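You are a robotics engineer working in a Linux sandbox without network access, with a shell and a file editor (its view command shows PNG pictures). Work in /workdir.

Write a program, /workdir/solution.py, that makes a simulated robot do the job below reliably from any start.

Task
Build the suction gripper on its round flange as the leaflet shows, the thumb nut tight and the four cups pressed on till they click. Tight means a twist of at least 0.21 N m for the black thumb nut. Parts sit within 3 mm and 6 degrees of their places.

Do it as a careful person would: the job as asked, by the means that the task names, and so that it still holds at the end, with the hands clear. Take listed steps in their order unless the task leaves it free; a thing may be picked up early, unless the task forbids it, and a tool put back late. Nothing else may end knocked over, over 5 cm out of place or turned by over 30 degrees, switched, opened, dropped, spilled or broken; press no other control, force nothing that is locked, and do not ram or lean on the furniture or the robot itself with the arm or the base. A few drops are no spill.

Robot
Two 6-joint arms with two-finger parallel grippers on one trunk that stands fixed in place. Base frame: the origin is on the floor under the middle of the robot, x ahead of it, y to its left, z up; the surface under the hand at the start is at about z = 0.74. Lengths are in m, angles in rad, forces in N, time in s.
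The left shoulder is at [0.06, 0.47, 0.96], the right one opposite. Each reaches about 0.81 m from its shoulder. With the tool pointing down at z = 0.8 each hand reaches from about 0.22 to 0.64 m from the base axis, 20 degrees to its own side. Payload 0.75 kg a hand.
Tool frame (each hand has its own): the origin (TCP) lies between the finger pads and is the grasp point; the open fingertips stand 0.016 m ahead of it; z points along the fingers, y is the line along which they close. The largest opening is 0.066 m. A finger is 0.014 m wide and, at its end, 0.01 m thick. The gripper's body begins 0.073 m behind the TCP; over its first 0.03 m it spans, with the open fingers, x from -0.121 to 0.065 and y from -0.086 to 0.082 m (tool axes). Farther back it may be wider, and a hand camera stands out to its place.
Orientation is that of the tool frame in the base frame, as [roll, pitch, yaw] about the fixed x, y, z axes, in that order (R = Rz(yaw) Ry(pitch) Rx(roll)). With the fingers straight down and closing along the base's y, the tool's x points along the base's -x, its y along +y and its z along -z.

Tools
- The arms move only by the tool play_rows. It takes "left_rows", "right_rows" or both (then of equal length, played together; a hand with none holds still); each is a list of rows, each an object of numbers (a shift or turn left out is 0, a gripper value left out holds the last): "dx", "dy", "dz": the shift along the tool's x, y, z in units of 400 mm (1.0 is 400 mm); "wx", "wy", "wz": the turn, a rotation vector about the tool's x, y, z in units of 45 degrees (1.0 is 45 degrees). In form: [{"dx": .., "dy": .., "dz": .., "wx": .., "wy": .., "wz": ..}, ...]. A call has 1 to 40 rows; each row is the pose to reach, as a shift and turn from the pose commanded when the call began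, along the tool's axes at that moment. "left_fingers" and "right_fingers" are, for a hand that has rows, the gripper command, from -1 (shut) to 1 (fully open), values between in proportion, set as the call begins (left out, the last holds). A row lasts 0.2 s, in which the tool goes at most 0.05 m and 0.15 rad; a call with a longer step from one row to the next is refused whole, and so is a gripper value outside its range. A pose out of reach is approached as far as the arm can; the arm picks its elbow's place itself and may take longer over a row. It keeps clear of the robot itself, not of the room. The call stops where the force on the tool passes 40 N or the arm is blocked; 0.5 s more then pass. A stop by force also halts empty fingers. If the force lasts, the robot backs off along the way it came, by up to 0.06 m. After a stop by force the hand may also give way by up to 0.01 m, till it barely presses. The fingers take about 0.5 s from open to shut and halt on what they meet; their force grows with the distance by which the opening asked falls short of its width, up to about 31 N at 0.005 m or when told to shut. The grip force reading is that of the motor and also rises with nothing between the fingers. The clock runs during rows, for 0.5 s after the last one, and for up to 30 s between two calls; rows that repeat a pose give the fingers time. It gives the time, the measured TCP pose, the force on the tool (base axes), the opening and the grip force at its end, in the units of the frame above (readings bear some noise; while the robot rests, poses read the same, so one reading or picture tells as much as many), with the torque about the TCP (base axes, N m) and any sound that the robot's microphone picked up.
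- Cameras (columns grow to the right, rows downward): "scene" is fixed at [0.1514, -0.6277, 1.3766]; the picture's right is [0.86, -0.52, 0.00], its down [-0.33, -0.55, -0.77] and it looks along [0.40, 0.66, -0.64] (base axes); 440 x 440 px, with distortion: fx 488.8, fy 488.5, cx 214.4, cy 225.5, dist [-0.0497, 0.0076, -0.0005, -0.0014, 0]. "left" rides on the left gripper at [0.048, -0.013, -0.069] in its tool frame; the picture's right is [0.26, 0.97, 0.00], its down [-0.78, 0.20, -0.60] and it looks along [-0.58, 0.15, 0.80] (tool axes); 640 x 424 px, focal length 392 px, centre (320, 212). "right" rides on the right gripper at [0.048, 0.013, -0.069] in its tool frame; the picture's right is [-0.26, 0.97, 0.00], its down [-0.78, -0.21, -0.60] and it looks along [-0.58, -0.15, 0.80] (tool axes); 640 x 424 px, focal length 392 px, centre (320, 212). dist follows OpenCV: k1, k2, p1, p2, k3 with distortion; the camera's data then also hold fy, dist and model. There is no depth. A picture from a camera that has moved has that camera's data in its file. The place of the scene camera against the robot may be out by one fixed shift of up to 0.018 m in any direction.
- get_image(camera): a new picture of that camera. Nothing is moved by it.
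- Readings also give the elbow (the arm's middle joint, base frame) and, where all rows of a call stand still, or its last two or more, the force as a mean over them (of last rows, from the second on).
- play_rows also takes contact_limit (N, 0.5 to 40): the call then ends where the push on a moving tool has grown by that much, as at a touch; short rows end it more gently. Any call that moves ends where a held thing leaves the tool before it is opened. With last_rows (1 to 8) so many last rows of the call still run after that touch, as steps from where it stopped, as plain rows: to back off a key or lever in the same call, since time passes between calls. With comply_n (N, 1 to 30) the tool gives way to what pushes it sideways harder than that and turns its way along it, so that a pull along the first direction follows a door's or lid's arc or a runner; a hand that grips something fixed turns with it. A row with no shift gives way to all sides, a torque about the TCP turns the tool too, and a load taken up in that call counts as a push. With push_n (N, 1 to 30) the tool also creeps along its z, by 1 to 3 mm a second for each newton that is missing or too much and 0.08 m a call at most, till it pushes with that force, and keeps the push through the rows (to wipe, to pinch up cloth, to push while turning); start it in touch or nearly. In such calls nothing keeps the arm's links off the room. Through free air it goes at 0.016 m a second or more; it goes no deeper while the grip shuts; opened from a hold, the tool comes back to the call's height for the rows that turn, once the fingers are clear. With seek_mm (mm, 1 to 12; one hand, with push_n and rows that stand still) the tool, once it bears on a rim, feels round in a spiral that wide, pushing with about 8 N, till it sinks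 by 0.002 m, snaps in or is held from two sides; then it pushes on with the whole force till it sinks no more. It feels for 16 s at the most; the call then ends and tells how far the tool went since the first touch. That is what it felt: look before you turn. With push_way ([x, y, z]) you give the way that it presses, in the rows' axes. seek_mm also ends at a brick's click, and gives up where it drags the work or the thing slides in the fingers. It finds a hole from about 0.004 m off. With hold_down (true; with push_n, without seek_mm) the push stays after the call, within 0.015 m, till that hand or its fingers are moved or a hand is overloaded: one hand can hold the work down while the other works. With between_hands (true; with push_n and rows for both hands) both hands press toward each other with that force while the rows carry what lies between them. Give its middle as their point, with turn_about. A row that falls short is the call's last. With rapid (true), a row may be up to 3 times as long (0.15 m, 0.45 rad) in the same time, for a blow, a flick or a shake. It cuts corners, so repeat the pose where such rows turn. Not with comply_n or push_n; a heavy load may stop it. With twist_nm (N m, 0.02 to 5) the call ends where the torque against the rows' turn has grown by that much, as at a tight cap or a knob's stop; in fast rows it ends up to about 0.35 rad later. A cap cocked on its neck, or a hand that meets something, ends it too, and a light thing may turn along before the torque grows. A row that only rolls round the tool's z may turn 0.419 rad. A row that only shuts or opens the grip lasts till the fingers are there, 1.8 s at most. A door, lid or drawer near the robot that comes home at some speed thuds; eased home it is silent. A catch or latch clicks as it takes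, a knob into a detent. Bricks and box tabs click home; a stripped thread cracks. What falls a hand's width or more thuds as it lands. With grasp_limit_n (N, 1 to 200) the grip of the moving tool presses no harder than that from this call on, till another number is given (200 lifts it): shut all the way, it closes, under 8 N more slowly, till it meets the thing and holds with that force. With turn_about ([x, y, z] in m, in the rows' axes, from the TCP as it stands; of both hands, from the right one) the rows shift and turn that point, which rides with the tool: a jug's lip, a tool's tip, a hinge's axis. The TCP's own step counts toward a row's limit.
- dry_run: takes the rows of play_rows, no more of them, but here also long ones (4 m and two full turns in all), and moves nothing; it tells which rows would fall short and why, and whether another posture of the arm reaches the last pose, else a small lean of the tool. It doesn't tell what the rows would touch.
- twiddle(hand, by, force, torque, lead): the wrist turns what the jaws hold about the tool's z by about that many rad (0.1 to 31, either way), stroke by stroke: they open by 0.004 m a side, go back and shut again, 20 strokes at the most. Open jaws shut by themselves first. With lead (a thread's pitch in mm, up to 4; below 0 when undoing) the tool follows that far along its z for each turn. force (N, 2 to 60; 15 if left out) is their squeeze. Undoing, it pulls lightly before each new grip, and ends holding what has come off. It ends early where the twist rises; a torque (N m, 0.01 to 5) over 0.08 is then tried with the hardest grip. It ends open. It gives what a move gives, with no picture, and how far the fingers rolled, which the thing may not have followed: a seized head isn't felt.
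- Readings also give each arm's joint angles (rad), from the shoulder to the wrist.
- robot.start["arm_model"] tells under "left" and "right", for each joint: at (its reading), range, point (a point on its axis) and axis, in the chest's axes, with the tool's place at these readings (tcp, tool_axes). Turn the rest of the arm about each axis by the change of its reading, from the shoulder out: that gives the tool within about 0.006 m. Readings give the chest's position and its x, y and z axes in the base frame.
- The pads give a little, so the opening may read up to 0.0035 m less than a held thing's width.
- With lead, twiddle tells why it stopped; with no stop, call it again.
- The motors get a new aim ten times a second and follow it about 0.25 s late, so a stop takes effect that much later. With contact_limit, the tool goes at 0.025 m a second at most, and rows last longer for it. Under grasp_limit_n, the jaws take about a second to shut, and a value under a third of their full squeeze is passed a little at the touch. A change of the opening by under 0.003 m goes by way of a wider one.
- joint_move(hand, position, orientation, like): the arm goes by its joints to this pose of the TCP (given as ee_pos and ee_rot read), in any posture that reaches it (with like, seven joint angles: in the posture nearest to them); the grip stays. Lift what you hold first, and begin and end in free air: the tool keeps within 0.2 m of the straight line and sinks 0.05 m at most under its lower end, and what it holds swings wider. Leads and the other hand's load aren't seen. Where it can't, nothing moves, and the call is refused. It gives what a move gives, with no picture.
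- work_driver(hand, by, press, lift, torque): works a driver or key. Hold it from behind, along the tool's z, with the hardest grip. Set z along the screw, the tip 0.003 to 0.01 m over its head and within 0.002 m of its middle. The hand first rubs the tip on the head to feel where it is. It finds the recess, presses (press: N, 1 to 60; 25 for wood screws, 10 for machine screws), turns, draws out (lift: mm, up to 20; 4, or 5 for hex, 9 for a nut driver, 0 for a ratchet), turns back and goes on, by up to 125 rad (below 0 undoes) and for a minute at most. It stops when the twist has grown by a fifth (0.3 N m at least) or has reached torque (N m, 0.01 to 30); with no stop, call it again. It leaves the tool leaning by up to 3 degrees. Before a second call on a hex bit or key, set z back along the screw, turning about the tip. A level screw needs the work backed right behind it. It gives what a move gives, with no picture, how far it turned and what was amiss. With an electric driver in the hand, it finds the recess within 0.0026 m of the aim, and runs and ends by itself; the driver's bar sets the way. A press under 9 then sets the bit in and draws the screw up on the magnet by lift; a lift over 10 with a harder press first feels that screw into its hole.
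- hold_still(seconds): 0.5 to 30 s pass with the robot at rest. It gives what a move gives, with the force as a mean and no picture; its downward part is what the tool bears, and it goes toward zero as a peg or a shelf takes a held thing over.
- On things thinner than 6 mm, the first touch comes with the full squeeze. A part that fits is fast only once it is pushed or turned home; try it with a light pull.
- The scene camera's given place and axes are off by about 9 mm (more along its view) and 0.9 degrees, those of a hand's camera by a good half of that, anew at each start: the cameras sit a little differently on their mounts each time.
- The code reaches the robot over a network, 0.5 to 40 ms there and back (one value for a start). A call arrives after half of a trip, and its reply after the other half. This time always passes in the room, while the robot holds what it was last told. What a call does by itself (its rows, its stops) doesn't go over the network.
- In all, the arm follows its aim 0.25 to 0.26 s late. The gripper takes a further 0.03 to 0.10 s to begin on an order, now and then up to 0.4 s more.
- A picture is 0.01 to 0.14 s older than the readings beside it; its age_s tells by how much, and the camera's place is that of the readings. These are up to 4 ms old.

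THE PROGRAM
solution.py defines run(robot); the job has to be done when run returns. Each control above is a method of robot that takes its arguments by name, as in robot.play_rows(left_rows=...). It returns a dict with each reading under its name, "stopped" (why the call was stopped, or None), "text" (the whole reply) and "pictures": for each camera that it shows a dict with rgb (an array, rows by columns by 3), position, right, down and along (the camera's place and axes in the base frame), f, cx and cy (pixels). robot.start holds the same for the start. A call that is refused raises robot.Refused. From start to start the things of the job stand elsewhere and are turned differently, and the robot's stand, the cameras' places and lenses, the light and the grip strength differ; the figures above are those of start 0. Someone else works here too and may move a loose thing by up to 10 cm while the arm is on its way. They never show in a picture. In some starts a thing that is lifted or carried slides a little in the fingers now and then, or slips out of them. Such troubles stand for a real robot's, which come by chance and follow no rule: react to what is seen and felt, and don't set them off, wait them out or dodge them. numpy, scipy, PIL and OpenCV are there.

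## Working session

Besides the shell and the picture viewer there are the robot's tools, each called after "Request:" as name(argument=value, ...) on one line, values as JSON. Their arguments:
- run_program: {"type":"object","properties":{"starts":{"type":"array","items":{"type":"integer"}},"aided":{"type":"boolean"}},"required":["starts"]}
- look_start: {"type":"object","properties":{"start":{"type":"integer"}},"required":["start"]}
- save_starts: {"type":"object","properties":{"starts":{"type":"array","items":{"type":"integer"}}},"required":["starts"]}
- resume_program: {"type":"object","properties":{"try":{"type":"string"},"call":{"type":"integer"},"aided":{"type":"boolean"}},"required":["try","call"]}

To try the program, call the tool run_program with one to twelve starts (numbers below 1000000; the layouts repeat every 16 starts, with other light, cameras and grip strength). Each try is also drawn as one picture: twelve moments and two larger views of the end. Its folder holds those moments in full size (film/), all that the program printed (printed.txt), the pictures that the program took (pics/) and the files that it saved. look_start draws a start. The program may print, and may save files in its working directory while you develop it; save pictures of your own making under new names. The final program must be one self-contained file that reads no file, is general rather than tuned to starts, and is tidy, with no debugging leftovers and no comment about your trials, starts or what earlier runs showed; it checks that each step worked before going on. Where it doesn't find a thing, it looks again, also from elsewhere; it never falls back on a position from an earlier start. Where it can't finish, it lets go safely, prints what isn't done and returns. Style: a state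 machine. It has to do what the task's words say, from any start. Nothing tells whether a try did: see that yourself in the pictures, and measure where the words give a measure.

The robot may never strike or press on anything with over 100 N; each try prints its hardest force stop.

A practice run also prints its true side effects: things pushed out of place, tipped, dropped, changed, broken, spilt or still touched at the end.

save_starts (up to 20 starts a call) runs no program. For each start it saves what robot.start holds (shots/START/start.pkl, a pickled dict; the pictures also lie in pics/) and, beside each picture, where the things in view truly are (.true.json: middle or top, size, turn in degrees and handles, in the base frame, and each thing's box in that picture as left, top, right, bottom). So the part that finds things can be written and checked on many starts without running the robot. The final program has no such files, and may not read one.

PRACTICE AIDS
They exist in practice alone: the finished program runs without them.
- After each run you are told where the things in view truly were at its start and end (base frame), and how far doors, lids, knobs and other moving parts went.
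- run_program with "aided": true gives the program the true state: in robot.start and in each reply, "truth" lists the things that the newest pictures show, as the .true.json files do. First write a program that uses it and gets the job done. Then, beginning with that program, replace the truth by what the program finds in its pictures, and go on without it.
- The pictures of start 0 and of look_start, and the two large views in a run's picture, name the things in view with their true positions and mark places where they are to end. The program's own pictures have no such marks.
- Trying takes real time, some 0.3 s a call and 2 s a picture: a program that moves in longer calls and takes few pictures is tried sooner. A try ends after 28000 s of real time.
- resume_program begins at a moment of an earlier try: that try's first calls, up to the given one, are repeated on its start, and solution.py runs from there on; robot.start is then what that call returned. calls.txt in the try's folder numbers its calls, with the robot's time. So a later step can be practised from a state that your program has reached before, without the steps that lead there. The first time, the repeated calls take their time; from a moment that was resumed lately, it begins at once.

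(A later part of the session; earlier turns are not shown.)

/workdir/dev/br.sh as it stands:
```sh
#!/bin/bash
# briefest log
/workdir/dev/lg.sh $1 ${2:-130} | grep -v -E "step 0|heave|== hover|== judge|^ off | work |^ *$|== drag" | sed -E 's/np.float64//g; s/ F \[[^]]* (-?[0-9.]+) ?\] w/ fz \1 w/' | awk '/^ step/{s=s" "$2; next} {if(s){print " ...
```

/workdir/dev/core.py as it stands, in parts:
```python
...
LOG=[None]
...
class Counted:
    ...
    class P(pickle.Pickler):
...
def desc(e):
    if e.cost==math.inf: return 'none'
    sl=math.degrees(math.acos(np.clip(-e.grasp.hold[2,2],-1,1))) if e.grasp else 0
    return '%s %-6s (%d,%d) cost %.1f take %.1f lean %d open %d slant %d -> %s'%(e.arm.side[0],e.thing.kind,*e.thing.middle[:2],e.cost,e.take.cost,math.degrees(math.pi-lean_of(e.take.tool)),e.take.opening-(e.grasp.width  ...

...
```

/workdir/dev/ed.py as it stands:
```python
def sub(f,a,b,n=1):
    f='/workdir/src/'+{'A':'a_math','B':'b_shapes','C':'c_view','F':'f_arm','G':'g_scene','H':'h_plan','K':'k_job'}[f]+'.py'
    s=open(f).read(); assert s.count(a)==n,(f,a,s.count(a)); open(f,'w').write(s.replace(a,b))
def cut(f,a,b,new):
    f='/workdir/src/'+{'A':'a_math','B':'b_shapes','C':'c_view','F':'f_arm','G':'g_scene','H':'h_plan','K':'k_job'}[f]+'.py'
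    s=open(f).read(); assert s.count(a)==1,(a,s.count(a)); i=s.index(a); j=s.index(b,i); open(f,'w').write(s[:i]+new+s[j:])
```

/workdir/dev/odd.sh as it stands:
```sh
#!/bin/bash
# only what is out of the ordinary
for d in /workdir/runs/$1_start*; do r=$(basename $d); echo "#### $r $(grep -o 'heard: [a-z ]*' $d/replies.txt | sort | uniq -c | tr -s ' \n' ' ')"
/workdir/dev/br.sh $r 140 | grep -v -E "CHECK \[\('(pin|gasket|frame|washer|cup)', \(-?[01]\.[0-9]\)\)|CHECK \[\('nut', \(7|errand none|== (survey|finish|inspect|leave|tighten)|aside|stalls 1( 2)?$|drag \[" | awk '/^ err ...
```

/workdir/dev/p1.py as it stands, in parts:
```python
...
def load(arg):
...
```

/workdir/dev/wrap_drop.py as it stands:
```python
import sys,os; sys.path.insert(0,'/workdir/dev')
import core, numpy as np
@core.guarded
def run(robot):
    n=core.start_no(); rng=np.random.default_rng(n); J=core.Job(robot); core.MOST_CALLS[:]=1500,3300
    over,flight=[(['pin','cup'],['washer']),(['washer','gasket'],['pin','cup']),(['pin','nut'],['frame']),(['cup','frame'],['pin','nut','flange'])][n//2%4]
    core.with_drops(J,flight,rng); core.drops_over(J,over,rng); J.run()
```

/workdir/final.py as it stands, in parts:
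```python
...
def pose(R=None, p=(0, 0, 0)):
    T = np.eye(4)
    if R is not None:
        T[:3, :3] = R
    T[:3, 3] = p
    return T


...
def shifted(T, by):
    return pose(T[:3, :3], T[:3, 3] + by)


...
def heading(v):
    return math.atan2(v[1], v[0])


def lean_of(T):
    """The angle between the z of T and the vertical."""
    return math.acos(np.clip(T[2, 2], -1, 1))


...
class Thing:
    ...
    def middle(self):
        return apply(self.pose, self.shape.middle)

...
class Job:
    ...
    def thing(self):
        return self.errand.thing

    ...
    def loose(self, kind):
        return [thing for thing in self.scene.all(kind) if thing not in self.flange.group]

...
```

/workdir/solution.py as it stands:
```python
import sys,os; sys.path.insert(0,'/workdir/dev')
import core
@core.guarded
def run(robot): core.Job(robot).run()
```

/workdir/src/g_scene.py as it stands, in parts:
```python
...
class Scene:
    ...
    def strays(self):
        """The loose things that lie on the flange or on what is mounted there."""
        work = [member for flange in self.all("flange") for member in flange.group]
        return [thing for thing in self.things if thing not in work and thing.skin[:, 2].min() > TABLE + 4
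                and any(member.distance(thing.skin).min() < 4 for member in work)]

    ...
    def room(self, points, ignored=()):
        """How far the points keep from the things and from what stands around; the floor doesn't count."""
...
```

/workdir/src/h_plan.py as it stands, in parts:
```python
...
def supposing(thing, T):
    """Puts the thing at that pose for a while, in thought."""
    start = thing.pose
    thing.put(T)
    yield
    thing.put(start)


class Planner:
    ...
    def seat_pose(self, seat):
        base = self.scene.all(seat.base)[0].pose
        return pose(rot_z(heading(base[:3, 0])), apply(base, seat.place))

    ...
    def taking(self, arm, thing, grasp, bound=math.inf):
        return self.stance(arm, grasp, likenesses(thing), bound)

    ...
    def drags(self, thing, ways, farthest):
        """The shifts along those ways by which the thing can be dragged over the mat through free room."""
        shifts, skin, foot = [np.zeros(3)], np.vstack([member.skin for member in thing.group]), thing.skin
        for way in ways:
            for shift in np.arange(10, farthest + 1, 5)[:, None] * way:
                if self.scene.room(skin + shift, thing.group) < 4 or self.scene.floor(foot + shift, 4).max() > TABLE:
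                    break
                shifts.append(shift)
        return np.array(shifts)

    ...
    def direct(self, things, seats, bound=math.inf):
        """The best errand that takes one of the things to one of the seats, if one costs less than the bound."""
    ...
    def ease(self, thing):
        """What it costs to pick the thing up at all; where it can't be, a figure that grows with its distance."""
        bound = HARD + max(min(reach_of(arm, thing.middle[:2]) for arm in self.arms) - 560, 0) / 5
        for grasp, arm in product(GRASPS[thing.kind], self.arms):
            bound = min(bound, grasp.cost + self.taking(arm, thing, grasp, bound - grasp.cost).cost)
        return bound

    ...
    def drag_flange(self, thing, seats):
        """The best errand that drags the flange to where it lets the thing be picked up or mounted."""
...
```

```bash
cd /workdir; bash dev/odd.sh 033 | cut -c1-150 | sed -n '70,170p' | grep -v "errand . \(nut\|cup\) .*seat$\|carve\|CHECK \[('nut', (8"
```

```text
 on flange cup [398. -41. 754.] 0.81 lean 179
 on flange cup [398. -41. 754.] 0.81 lean 179
 on flange cup [595. 233. 762.] 0.01 lean 178
 on flange cup [621. 278. 767.] 0.00 lean 98
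 found cup [397.6 -41.4 754.1] lean 179
 errand l cup (397,-41) cost 19.0 take 5.9 lean 44 open 16 slant 135 -> [405. 90.] 100
 set down False [0. 0. 0.] sup -0.03
== find 753 t 1246
 on flange cup [395. 92. 754.] 0.63 lean 70
 on flange cup [395. 91. 753.] 0.62 lean 71
 found cup [395.3 91.7 753.9] lean 70
 errand l cup (395,91) cost 11.8 take 1.0 lean 14 open 0 slant 0 -> shove [-35. 20. 0.]
== shove 764 t 1298
 shove [ 0.3 -0.4 3.2] fz -1.6 w0.3
 shove [ 0.5 -0.5 2.3] fz -2. w0.3
 shove [1.7 1.2 2.5] fz -1.2 w0.3
 shove [0.5 1.2 1.6] fz -1.7 w0.3
== find 775 t 1314
 on flange cup [380. 107. 753.] 0.71 lean 71
 on flange cup [380. 107. 753.] 0.70 lean 71
 found cup [379.6 107.3 752.5] lean 71
 errand l cup (379,107) cost 9.4 take 0.8 lean 14 open 0 slant 0 -> shove [-20. -35. 0.]
== shove 786 t 1356
 shove [-0.7 -0.5 1.2] fz 0.4 w0.0
 shove [0.9 0. 0. ] fz 1.1 w0.0
 shove [-0.5 -0. -0. ] fz 0.7 w0.0
 shove [-0.2 1. 0.4] fz 0.6 w0.0
== find 797 t 1372
 on flange cup [369. 80. 753.] 0.63 lean 71
 on flange cup [369. 80. 753.] 0.62 lean 71
 found cup [368.9 79.9 753.1] lean 71
 errand l cup (368,79) cost 13.1 take 4.9 lean 18 open 16 slant 52 -> [325. 80.] 0
#### 033_start151  4 heard: snap 
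 errand r pin (507,-122) cost 5.0 take 0.6 lean 7 open 16 slant 7 -> [345. -30.] 0
== recover 86 t 184
 slipped fz 1.5 w0.0
== find 90 t 189
 found pin [346.3 -31.7 755.1] lean 0
 TIGHT 0.34 -0.05
 flange False [0. 0. 0. 0.] sup 0.43
#### 033_start152  3 heard: snap 
 errand l pin (315,163) cost 0.1 take 0.1 lean 0 open 16 slant 0 -> seat
 flange False [0. 0. 0. 0.] sup -0.00
 TIGHT 0.36 0.48
#### 033_start153  4 heard: snap 1 heard: thud 
 errand l flange (392,-49) cost 12.5 take 2.7 lean 30 open 16 slant 29 -> [455. 170.] 0
 errand l frame (536,26) cost 13.4 take 1.5 lean 15 open 15 slant 14 -> [425. 20.] 0
 errand l frame (425,20) cost 2.9 take 2.5 lean 14 open 15 slant 14 -> seat
 seen False [0. 0. 0.] sup 0.01
== find 273 t 429
 found frame [477.2 60.1 757.6] lean 0
 errand l washer (294,40) cost 0.2 take 0.2 lean 0 open 16 slant 0 -> seat
 flight stopped : the held thing left the tool fz 0.4 w0.3
== recover 370 t 576
 slipped fz 0.4 w0.3
== find 374 t 581
 found washer [255.4 154.9 741.9] lean 0
 TIGHT 0.35 0.10
#### 033_start154  4 heard: snap 
 TIGHT 0.31 0.19
 flange False [0. 0. 0. 0.] sup 0.36
#### 033_start155  4 heard: snap 
 errand l gasket (262,209) cost 14.5 take 4.3 lean 0 open 0 slant 0 -> shove [35. 20. 0.]
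== shove 190 t 320
 shove [0.1 0.5 0.3] fz -0.2 w0.0
 shove [ 0.6 -0.4 0.3] fz 0.1 w0.0
 shove [ 2.9 -0.4 2.1] fz -0.7 w0.0
 shove [ 0.5 -0.2 0.3] fz 2.5 w0.0
== find 201 t 334
 found gasket [271.3 211.6 750. ] lean 24
 errand l gasket (271,211) cost 14.8 take 5.7 lean 0 open 0 slant 0 -> shove [ 35. -20. 0.]
== shove 212 t 379
 shove [1.5 0.5 1.1] fz 0.4 w0.0
 shove [-0.1 -0.1 0.5] fz 0.9 w0.0
 shove [1.6 1. 1.2] fz 1.5 w0.0
 shove [-1.1 -0.2 0.4] fz 0.8 w0.0
== find 223 t 394
 found gasket [272.2 211.5 742.2] lean 0
 errand l gasket (272,211) cost 33.1 take 0.4 lean 0 open 0 slant 0 -> shove [ 0. 40. 0.]
== shove 233 t 440
 shove [ 0.7 0.3 -0.2] fz -2.1 w0.0
 shove [ 0.8 0.1 -0.2] fz -1.4 w0.0
 shove [0.2 0.2 0. ] fz -1.8 w0.0
 shove [-0.6 -0.5 0.2] fz -2. w0.0
== find 244 t 455
 found gasket [277.5 242.7 742.2] lean 0
 errand l gasket (277,242) cost 15.0 take 7.5 lean 37 open 16 slant 37 -> [515. 230.] 0
 TIGHT 0.3 0.45
```

View /workdir/runs/033_start150/film.png

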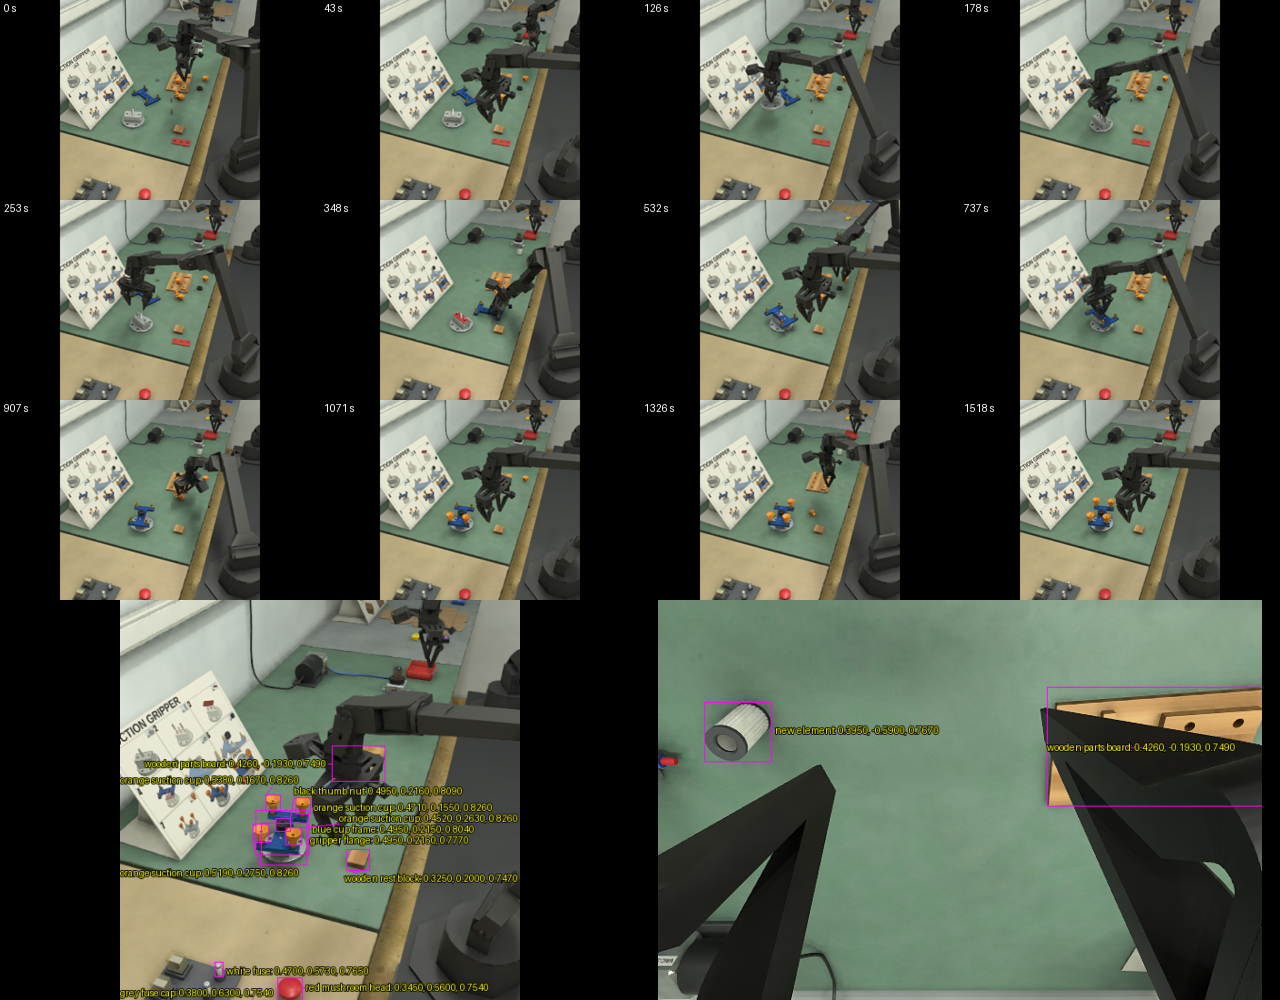

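```bash
cd /workdir; cat src/f_arm.py; grep -h -B12 "TIGHT" runs/033_start155/log.txt runs/033_start150/log.txt | cut -c1-200
```

```text
# ---------------------------------------------------------------- arms

# Spread of an arm's errors: base shift, base tilt, joint zeros, camera shift, camera turn.
ERROR_SPREAD = np.r_[6, 5, 2, np.radians([0.35, 0.35, 1.2, 0.15, 0.15, 3.5, 2.5, 1.5]),
                     7, 5, 7, np.radians([0.6, 0.6, 0.7])]
# How far each joint's aim has to lead it when it turns back, stands and turns on; and the misses not worth a move.
LEADS = np.array([[-3.3, -46, -12, -3, -4.5, -3.3], [0, -23, -4, 0, 0, 0], [3.3, -4, 3, 3, 4, 3.3]]) / 1000
NEAR_ENOUGH = np.array([1.2, 1.5, 1.5, 1, 1, 3]) / 1000
STIFFNESS = np.array([160, 230, 260, 50, 70, 20]) * 1000.0     # N mm a rad
WIDEST = 66.0
MOST_TWIST = 0.42   # N m
CUT_SHORT = ("now the measured", "out of reach")    # words of a reply whose rows were not played as they were given
TOUCHING, PRESSING = 4.0, 8.0       # upward forces: one that is hardly the joints' friction, and one that surely isn't


class Arm:
    """One arm, moved in true coordinates by way of its calibration."""

    def __init__(self, robot, side):
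        self.robot, self.side = robot, side
        self.reply = robot.start
        self.errors = np.zeros(len(ERROR_SPREAD))
        self.expected = self.errors.copy()              # what is known of them before any part is seen
        self.certainty = np.diag(ERROR_SPREAD ** -2)
        self.white = np.full(3, 130.0)
        self.aim = self.joints      # the joint angles last commanded, as far as they are known
        self.load = 0.0             # the weight in the hand, if it is worth mentioning
        self.clicked = False        # whether a click was heard while this arm was at work
        picture = robot.start["pictures"][side]
        u, _, v = np.linalg.svd(np.c_[picture["right"], picture["down"], picture["along"]])
        self.given_mount = inv(read_pose(robot.start, side)) @ pose(u @ v, np.array(picture["position"]) * 1000)

    # calibration

    def base(self, errors):
        R, shoulder = rot(np.r_[errors[3:5], 0]), SHOULDER[self.side]
        return pose(R, shoulder + errors[:3] - R @ shoulder)

    def tool_at(self, joints, errors=None):
        errors = self.errors if errors is None else errors
        return self.base(errors) @ forward(self.side, joints + errors[5:11])

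    def mount(self, errors=None):
        return nudged(self.given_mount, (self.errors if errors is None else errors)[11:])

    def sensitivity(self, joints):
        """How the camera's pose changes with each of the errors."""
        camera, steps = self.tool_at(joints) @ self.mount(), ERROR_SPREAD * 1e-3
        return np.array([gap(camera, self.tool_at(joints, e) @ self.mount(e))
                         for e in self.errors + np.diag(steps)]).T / steps

    def joints_for(self, T):
        return inverse(self.side, inv(self.base(self.errors)) @ T) - self.errors[5:11]

    def slopes(self, point):
        """For each joint, the twist that it gives the tool about that point of it."""
        q, at = self.joints, pose(None, point)
        return np.array([gap(self.tool_at(q) @ at, self.tool_at(q + step) @ at) for step in 1e-4 * np.eye(6)]).T * 1e4

    def slack(self, T):
        """How far the pose keeps the joints from their limits and the arm from being straight."""
        q = self.joints_for(T)
        return min((q - JOINT_LOW).min(), (JOINT_HIGH - q).min(), q[2] - 0.3, q[4] - 0.15)

    def facing(self, p, lean=0.0, roll=0.0):
        """The pose at p that leans away from the shoulder; at roll 0 the camera is on the shoulder's side."""
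        return pose(rot_z(heading(np.asarray(p) - SHOULDER[self.side])) @ rot_y(-lean) @ rot_z(roll) @ DOWN, p)

    # readings

    @property
    def joints(self):
        return inverse(self.side, read_pose(self.reply, self.side))

    @property
    def tool(self):
        return self.tool_at(self.joints)

    @property
    def opening(self):
        return self.reply[self.side + "_gripper_width"] * 1000

    @property
    def force(self):
        return np.array(self.reply[self.side + "_ft_force"])

    @property
    def torque(self):
        return np.array(self.reply[self.side + "_wrist_torque"])

    def listen(self, reply):
        self.clicked |= any(sound in reply["text"].partition("heard:")[2] for sound in ("snap", "click"))
        return reply

    # motion

    def play(self, path, opening=None, **options):
        """Plays joint aims as rows. Returns False if a touch or a limit ended them early."""
        options = dict(options)
        if opening is not None:
            options[self.side + "_fingers"] = float(np.clip(2 * opening / WIDEST - 1, -1, 1))
        path = self.fill(path)
        while len(path):
            start, rows = inv(forward(self.side, self.aim)), []
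            for q in path[:40]:
                step = start @ forward(self.side, q)
                turn = rotvec(step[:3, :3])
                if rows and norm(turn) > 2.7:
                    break
                rows.append(dict(zip(("dx", "dy", "dz", "wx", "wy", "wz"),
                                     np.r_[step[:3, 3] / 400, turn / deg(45)].tolist())))
            self.reply = self.listen(self.robot.play_rows(**{self.side + "_rows": rows}, **options))
            if self.reply["stopped"] or any(words in self.reply["text"] for words in CUT_SHORT):
                self.aim = self.joints
                return False
            self.aim, path = np.array(path[len(rows) - 1]), path[len(rows):]
        return True

    def fill(self, path):
        """The path with further aims put in wherever a step is too long for one row."""
        filled = [self.aim]
        for q in path:
            last = filled[-1]
            step = gap(forward(self.side, last), forward(self.side, q))
            count = math.ceil(max(norm(step[:3]) / 46, norm(step[3:]) / 0.14, np.abs(q - last).max() / 0.3, 1))
            filled += [last + (q - last) * (k + 1) / count for k in range(count)]
        return filled[1:]

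    def straight(self, start, end, pace=40.0):
        """Joint aims that take the TCP along a straight line, at most pace mm a row."""
        A, B = self.tool_at(start), self.tool_at(end)
        swing = rotvec(turn_onto(A[:3, 2], B[:3, 2]))
        turn = norm(swing) + abs(end[5] - start[5]) + abs(end[0] - start[0]) + abs(end[3] - start[3])
        rise = (start[1] - end[1]) / 0.03 if self.load else 0
        count = math.ceil(max(norm(B[:3, 3] - A[:3, 3]) / pace, turn / 0.13, rise, 1))
        path = []
        for u in np.arange(1, count + 1) / count:
            q = self.joints_for(pose(rot(swing * u) @ A[:3, :3], A[:3, 3] + (B[:3, 3] - A[:3, 3]) * u))
            path.append(np.r_[q[:5], start[5] + (end[5] - start[5]) * u])
        return path

    def follow(self, path, push=None, **options):
        """Takes the joints along the path, leading each by as much as its friction holds it back.

        With a push (N) the shoulder bears down all the way, and the joints are braced for that much more force.
        """
        at, aims = self.joints, []
        brace = self.slopes(TIP)[2] * (self.load - (push or 0)) / STIFFNESS
        for q in path:
            way = (np.sign(q - at) * (np.abs(q - at) > NEAR_ENOUGH)).astype(int)
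            at = np.where(way, q, at)
            if push is not None:
                way[1] = 1
            leads = LEADS[way + 1, range(6)]
            leads[1] *= norm(forward(self.side, at)[:2, 3] - SHOULDER[self.side][:2]) / 500
            aims.append(np.clip(at + leads + brace, JOINT_LOW, JOINT_HIGH))
        if not self.play(aims + aims[-1:], **options):
            return False
        if self.force[2] + self.load < (PRESSING if push is None else TOUCHING):
            miss = self.joints - at     # it tells that the commanded pose is not quite where it was thought to be
            self.aim = self.aim + 0.6 * np.clip(miss, -0.03, 0.03) * ((way != 0) | (np.abs(miss) > 0.003))
        return True

    def move(self, *poses, pace=40.0, **options):
        path = [self.joints]
        for T in poses:
            path += self.straight(path[-1], self.joints_for(T), min(pace, 25) if self.load else pace)
        return self.heave(path[1:]) if self.load else self.follow(path[1:], **options)

    def heave(self, path):
        """Follows the path step by step and waits for the shoulder, which can only just raise a load."""
        for q in path:
            for _ in range(4):
                if not self.follow([q]):
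                    return False
                log('      heave', ((self.joints - q) * 1000).round(), 'z %.0f' % self.tool[2, 3], 'lev %.0f' % leverage(self, self.tool))  # dev
                if self.joints[1] < q[1] + 0.018:
                    break
            else:
                return False
        return True

    def steer(self, T, point, push=None, swings=np.zeros((1, 6))):
        """Takes a point of the tool down to where it is in the pose T, and then through the swings about there.

        Only the shoulder and the wrist move: they alone can make small steps without turning back far.
        """
        weights, level = np.array([1, 1, 1, 30, 30, 30]), [0, 1, 3, 4, 5]
        J = self.slopes(point) * weights[:, None]
        miss = gap(self.tool @ pose(None, point), T @ pose(None, point)) * weights
        down = max((np.linalg.pinv(J[:, [1, 3, 4, 5]]) @ miss)[0], 0)
        wrists = (miss - J[:, 1] * down + swings * weights)[:, level] @ np.linalg.pinv(J[level, 3:]).T
        return self.follow([self.joints + np.r_[0, down, 0, wrist] for wrist in wrists], push)

    def jump(self, T):
        """Goes to a pose in free air by the joints; after that the commanded pose is known exactly."""
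        self.aim = self.joints_for(T)
        T = forward(self.side, self.aim)
        angles = [math.atan2(T[2, 1], T[2, 2]), -math.asin(T[2, 0]), math.atan2(T[1, 0], T[0, 0])]
        self.reply = self.robot.joint_move(hand=self.side, position=(T[:3, 3] / 1000).tolist(), orientation=angles,
                                           like=self.reply[self.side + "_joint angles"])

    def roll(self, angle, pace, push):
        """Rolls the hand clockwise while it pushes down. Returns the twist that was reached."""
        turns = np.linspace(0, angle, 1 + math.ceil(angle / pace))
        free = self.follow([self.joints + np.r_[np.zeros(5), turn] for turn in turns], push, twist_nm=MOST_TWIST)
        log('   roll', free, 'q5 %.2f' % self.joints[5], 'z %.1f' % self.tool[2, 3], state(self), tail(self))  # dev
        return self.torque[2] if free else MOST_TWIST

    def grip(self, opening, rows=4):
        """Eases off whatever the tool presses on and sets the fingers."""
        self.follow([self.joints])
        self.follow([self.joints] * rows, opening=opening)

    def look(self):
        return self.view(self.listen(self.robot.get_image(camera=self.side))["pictures"][self.side])

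    def view(self, picture):
        view = View(picture, self.side, self.joints, self.opening)
        self.place(view)
        view.balance(self.white)
        self.white = view.white
        return view

    def place(self, view):
        view.tool = self.tool_at(view.joints)
        view.camera = view.tool @ self.mount()
        view.cover_fingers()
        view.camera = nudged(view.camera, view.slip)

    def find_white(self, views):
        """Takes the commonest colour in the views for that of the mat."""
        pixels = np.vstack([view.sample() for view in views])
        pixels = pixels[pixels[:, 1] > 0.5 * np.median(pixels[:, 1])]
        hues = hue(pixels)
        commonest = max(hues[::50], key=lambda trial: (norm(hues - trial, axis=1) < 0.06).sum())
        self.white = np.median(pixels[norm(hues - commonest, axis=1) < 0.1], 0) / MAT
        for view in views:
            view.balance(self.white)

    def find_mount(self, views):
        """Places the camera on the hand by the fully open fingers, which alone stay sharp in the mean picture."""
        mean = np.mean([view.rgb for view in views], 0).astype(np.uint8)
        view = View(dict(self.robot.start["pictures"][self.side], rgb=mean), self.side, self.joints, WIDEST)
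        view.camera, tool = self.given_mount, np.eye(4)
        self.errors, self.certainty = np.zeros(len(ERROR_SPREAD)), np.diag(ERROR_SPREAD ** -2)
        fingers = both_fingers(FINGER_EDGES, WIDEST)
        edges = np.vstack(fingers)
        uv, normals = view.trace(edges, tool)
        shifts = np.repeat([view.best_shift(finger, tool, 60)[1] for finger in fingers], len(FINGER_EDGES), 0)
        match = Match(edges[:, :3], uv + shifts, normals, len(edges))
        prior = np.diag(ERROR_SPREAD[11:] ** -2)
        for reach in (60, 60, 12, 8, 5, 3, 2, 2):
            if reach < 60:
                match = view.match(edges, tool, reach)
            H, b = view.equations(match, tool, reach / 4)
            A = -carry(view.eye, np.zeros(3))
            self.errors[11:] -= np.linalg.solve(A.T @ H @ A + prior, A.T @ b + prior @ self.errors[11:])
            view.camera = self.mount()
        self.expected = self.errors.copy()
        self.certainty[11:, 11:] += A.T @ H @ A

    down 3 [ 0.3 -0.5 -0.6] fz 1.8
    down 0 [-0.  -1.  -0.7] fz 0.1
  shut [-0.  -1.  -0.9] F [ 2.3 -2.7 -0.5] M [ 0.06  0.04 -0.01] w 30.0 g 33
   roll True q5 -1.37 z 823.6 F [0.9 0.4 6.8] M [-0.17  0.    0.23] w 30.1 g 33 
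== tighten 578 t 1034
   roll True q5 -0.98 z 823.1 F [0.1 1.8 9.9] M [-0.06  0.01  0.3 ] w 30.2 g 33 
  work [ 2.239  0.344 -0.152  1.847] sup 0.62
     [snap 82]
     [snap 83]
     [snap 84]
    refit 0.71 0.65
    height [ 0.212  0.114  0.451 -0.     0.001 -0.   ] sup 0.71
  TIGHT 0.3 0.4512659091817568
--
    down 3 [ 1.2 -0.4  1. ] fz 1.2
    down 0 [ 1.2 -0.4  0.1] fz 1.6
  shut [ 0.4 -0.4  1.1] F [-2.9  1.2 -0.4] M [ 0.04 -0.14 -0.02] w 31.0 g 27
   roll True q5 -1.37 z 824.4 F [ 1.7 -0.8  7.4] M [0.08 0.07 0.25] w 31.0 g 27 
== tighten 530 t 867
   roll True q5 -0.99 z 822.8 F [-2.5  1.3  8.7] M [ 0.01 -0.21  0.31] w 30.2 g 27 
  work [-0.537  0.227 -0.28  -0.887] sup 0.67
     [snap 77]
     [snap 78]
     [snap 79]
    refit 0.70 0.65
    height [0.21  0.013 0.295 0.001 0.002 0.   ] sup 0.70
  TIGHT 0.31 0.29488389901075607
```

```bash
sleep 570; cd /workdir/dev; cat stress/a.txt stress/b.txt | wc -l; cat stress/a.txt stress/b.txt | grep -v " ok " | cut -c1-300
```

```text
56
16 033_start148 FAIL cup 23 [([525, -320, 754], 0)] flange [260.  63.] ['fla', 'gas', ('moved', 'flange', 5), ('drop', 'nut', np.int64(0)), 'cup', 'cup', 'cup', 'cup', 'cup', 'cup', 'cup', 'cup', 'cup', 'cup', 'cup', 'cup', 'cup', 'cup', 'cup', 'cup', 'cup', 'cup', 'cup'] 245s
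```

```bash
sleep 570; cd /workdir/dev; cat stress/a.txt stress/b.txt | wc -l; cat stress/a.txt stress/b.txt | grep -v " ok " | cut -c1-300
```

```text
75
16 033_start148 FAIL cup 23 [([525, -320, 754], 0)] flange [260.  63.] ['fla', 'gas', ('moved', 'flange', 5), ('drop', 'nut', np.int64(0)), 'cup', 'cup', 'cup', 'cup', 'cup', 'cup', 'cup', 'cup', 'cup', 'cup', 'cup', 'cup', 'cup', 'cup', 'cup', 'cup', 'cup', 'cup', 'cup'] 245s
```

```bash
cd /workdir/dev;  export OMP_NUM_THREADS=1 OPENBLAS_NUM_THREADS=1; cat > p6.py <<'E'
from core import *
import sys
LOG[0]=sys.stdout
J=pickle.load(gzip.open(f'stress/{sys.argv[1]}.gz')); P=J.planner; S=J.scene
for t in S.things: print(t.kind,t.middle.round(),round(math.degrees(heading(t.pose[:3,0]))),round(math.degrees(lean_of(t.pose))))
seat=next(s for s in J.seats if not s.part); kind=seat.kind
cup=J.loose(kind)[0]; seats=[s for s in J.seats if s.kind==kind and not s.part]
print([P.seat_pose(s)[:3,3].round() for s in seats])
print('ease',P.ease(cup),'strays',S.strays())
fl=J.flange
takes=[(round(P.taking(a,fl,g).cost,1),a.side) for a in P.arms for g in (BY_THE_NUT if kind=='cup' else GRASPS['flange'])]; print(sorted(takes)[:3])
sh=P.drags(fl,[R[:,0] for R in UPRIGHT[::2]],100); sh=sh[np.isin(np.rint(norm(sh,axis=1)),(30,60,100))]
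for s in sh:
    with supposing(fl,shifted(fl.pose,s)): print(s.round(),'%.1f'%P.ease(cup), '%.1f'%P.direct([cup],seats,60).cost)
print(desc(P.drag_flange(cup,seats)))
E
timeout 500 python3 -u p6.py 16; cat stress/a.txt stress/b.txt | awk '$4>22' | cut -c1-250
```

```text
board [ 435. -168.  749.] -89 0
flange [260.  63. 777.] -138 0
frame [260.  63. 804.] -138 0
gasket [260.  63. 784.] -138 0
cup [242.   1. 825.] -138 0
cup [ 525. -320.  754.] 165 0
cup [278. 125. 825.] -138 0
cup [324.  74. 825.] -138 0
rest [321. 207. 747.] 91 0
nut [260.  63. 810.] -138 0
washer [260.  63. 800.] -138 0
pin [280.  81. 783.] -138 0
pin [240.  45. 783.] -138 0
[array([196.,  51., 811.])]
ease 0.059295747573494866 strays []
[(np.float64(0.1), 'left'), (np.float64(0.1), 'left'), (np.float64(0.1), 'left')]
none
14 033_start146 ok 23 [('moved', 'pin', 1), ('drop', 'cup', np.int64(180)), 'cup', 'drag', 'drag'] 44s
16 033_start148 FAIL cup 23 [([525, -320, 754], 0)] flange [260.  63.] ['fla', 'gas', ('moved', 'flange', 5), ('drop', 'nut', np.int64(0)), 'cup', 'cup', 'cup', 'cup', 'cup', 'cup', 'cup', 'cup', 'cup', 'cup', 'cup', 'cup', 'cup', 'cup', 'cup', 'cup'
32 027_start91 ok 29 ['fla', ('drop', 'pin', 90), 'pin', 'shove', ('moved', 'cup', 8)] 38s
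34 027_start93 ok 52 [('moved', 'flange', 0), 'fla', 'fla', 'pin', 'was', 'nut', 'cup', 'cup', 'cup', 'cup'] 31s
42 031_start137 ok 38 [('moved', 'flange', 0), 'fla', 'pin', 'fra', 'was', ('drop', 'cup', np.int64(180)), 'cup', 'cup', 'cup', 'cup'] 36s
46 031_start142 ok 26 [('moved', 'flange', 5), 'drag', 'drag', ('drop', 'cup', np.int64(70)), 'shove', 'shove', 'shove'] 113s
56 033_start152 ok 34 ['fla', 'pin', ('moved', 'frame', 3), 'was', ('drop', 'cup', np.int64(180)), 'cup', 'cup'] 48s
76 031_start134 ok 38 ['fla', 'fra', ('moved', 'nut', 5), 'cup', 'drag', 'cup'] 69s
80 031_start139 ok 41 ['fla', 'shove', ('drop', 'cup', np.int64(70)), ('moved', 'flange', 9), 'shove', 'shove', 'cup'] 110s
3 031_start132 ok 25 ['fla', ('drop', 'pin', 90), 'drag', 'pin', 'shove', 'gas', ('moved', 'cup', 8)] 92s
29 027_start88 ok 24 ['fla', ('drop', 'pin', 90), 'pin', 'shove', 'was', ('moved', 'cup', 9), 'shove', 'cup'] 86s
35 027_start94 ok 26 [('moved', 'pin', 1), ('drop', 'frame', 0), 'cup', 'cup'] 23s
39 031_start132 ok 28 ['fla', 'gas', ('drop', 'nut', np.int64(180)), 'nut', 'nut', 'nut', ('moved', 'cup', 9)] 25s
45 031_start140 ok 64 ['pin', ('drop', 'nut', np.int64(180)), 'nut', 'nut', 'nut', ('moved', 'cup', 9), 'shove', 'shove', 'cup'] 63s
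51 033_start147 ok 34 ['fla', 'gas', ('moved', 'flange', 3), ('drop', 'cup', np.int64(70)), 'shove', 'shove', 'drag', 'shove', 'cup'] 108s
57 033_start153 ok 38 [('moved', 'flange', 0), 'fla', 'pin', 'fra', 'was', ('drop', 'cup', np.int64(180)), 'cup', 'cup', 'cup', 'cup', 'cup'] 70s
71 027_start94 ok 68 [('drop', 'gasket', 0), ('moved', 'cup', 9), 'shove', 'shove', 'shove', 'shove', 'shove', 'shove', 'shove', 'cup', 'drag'] 339s
```

```bash
cd /workdir/dev;  export OMP_NUM_THREADS=1 OPENBLAS_NUM_THREADS=1; cat > _e.py <<'E'
from ed import *
sub('H','''        for way in ways:
            for shift in np.arange(10, farthest + 1, 5)[:, None] * way:
''','''        shortest = 10 if self.scene.room(skin, thing.group) >= 0 else 25
        for way in ways:
            for shift in np.arange(shortest, farthest + 1, 5)[:, None] * way:
''')
E
python3 _e.py; timeout 500 python3 -u p6.py 16 | tail -12; sleep 400; cat stress/a.txt stress/b.txt | wc -l; cat stress/a.txt stress/b.txt | grep -v " ok " | cut -c1-300
```

```text
[26. 15.  0.] 0.1 0.8
[52. 30.  0.] 0.1 1.1
[87. 50.  0.] 0.1 2.5
[15. 26.  0.] 0.1 2.7
[30. 52.  0.] 0.1 2.0
[ 15. -26.   0.] 0.1 0.1
[ 30. -52.   0.] 0.1 0.1
[ 50. -87.   0.] 0.1 0.1
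[ 26. -15.   0.] 0.1 0.2
[ 52. -30.   0.] 0.1 0.1
[ 87. -50.   0.] 0.1 0.1
l flange (259,62) cost 1.1 take 0.1 lean 0 open 16 slant 0 -> drag [60.  0.  0.]
116
16 033_start148 FAIL cup 23 [([525, -320, 754], 0)] flange [260.  63.] ['fla', 'gas', ('moved', 'flange', 5), ('drop', 'nut', np.int64(0)), 'cup', 'cup', 'cup', 'cup', 'cup', 'cup', 'cup', 'cup', 'cup', 'cup', 'cup', 'cup', 'cup', 'cup', 'cup', 'cup', 'cup', 'cup', 'cup'] 245s
```

```bash
cd /workdir; cat dev/stress/a.txt dev/stress/b.txt | wc -l; cat dev/stress/a.txt dev/stress/b.txt | grep -v " ok " | cut -c1-200; pkill -f p7.py; python3 dev/build.py; cp dev/wrap_drop.py solution.py; rm -rf src_034; cp -r src src_034
```

```text
119
16 033_start148 FAIL cup 23 [([525, -320, 754], 0)] flange [260.  63.] ['fla', 'gas', ('moved', 'flange', 5), ('drop', 'nut', np.int64(0)), 'cup', 'cup', 'cup', 'cup', 'cup', 'cup', 'cup', 'cup', 'cup
unused: []
undefined: set()
2537 lines
```

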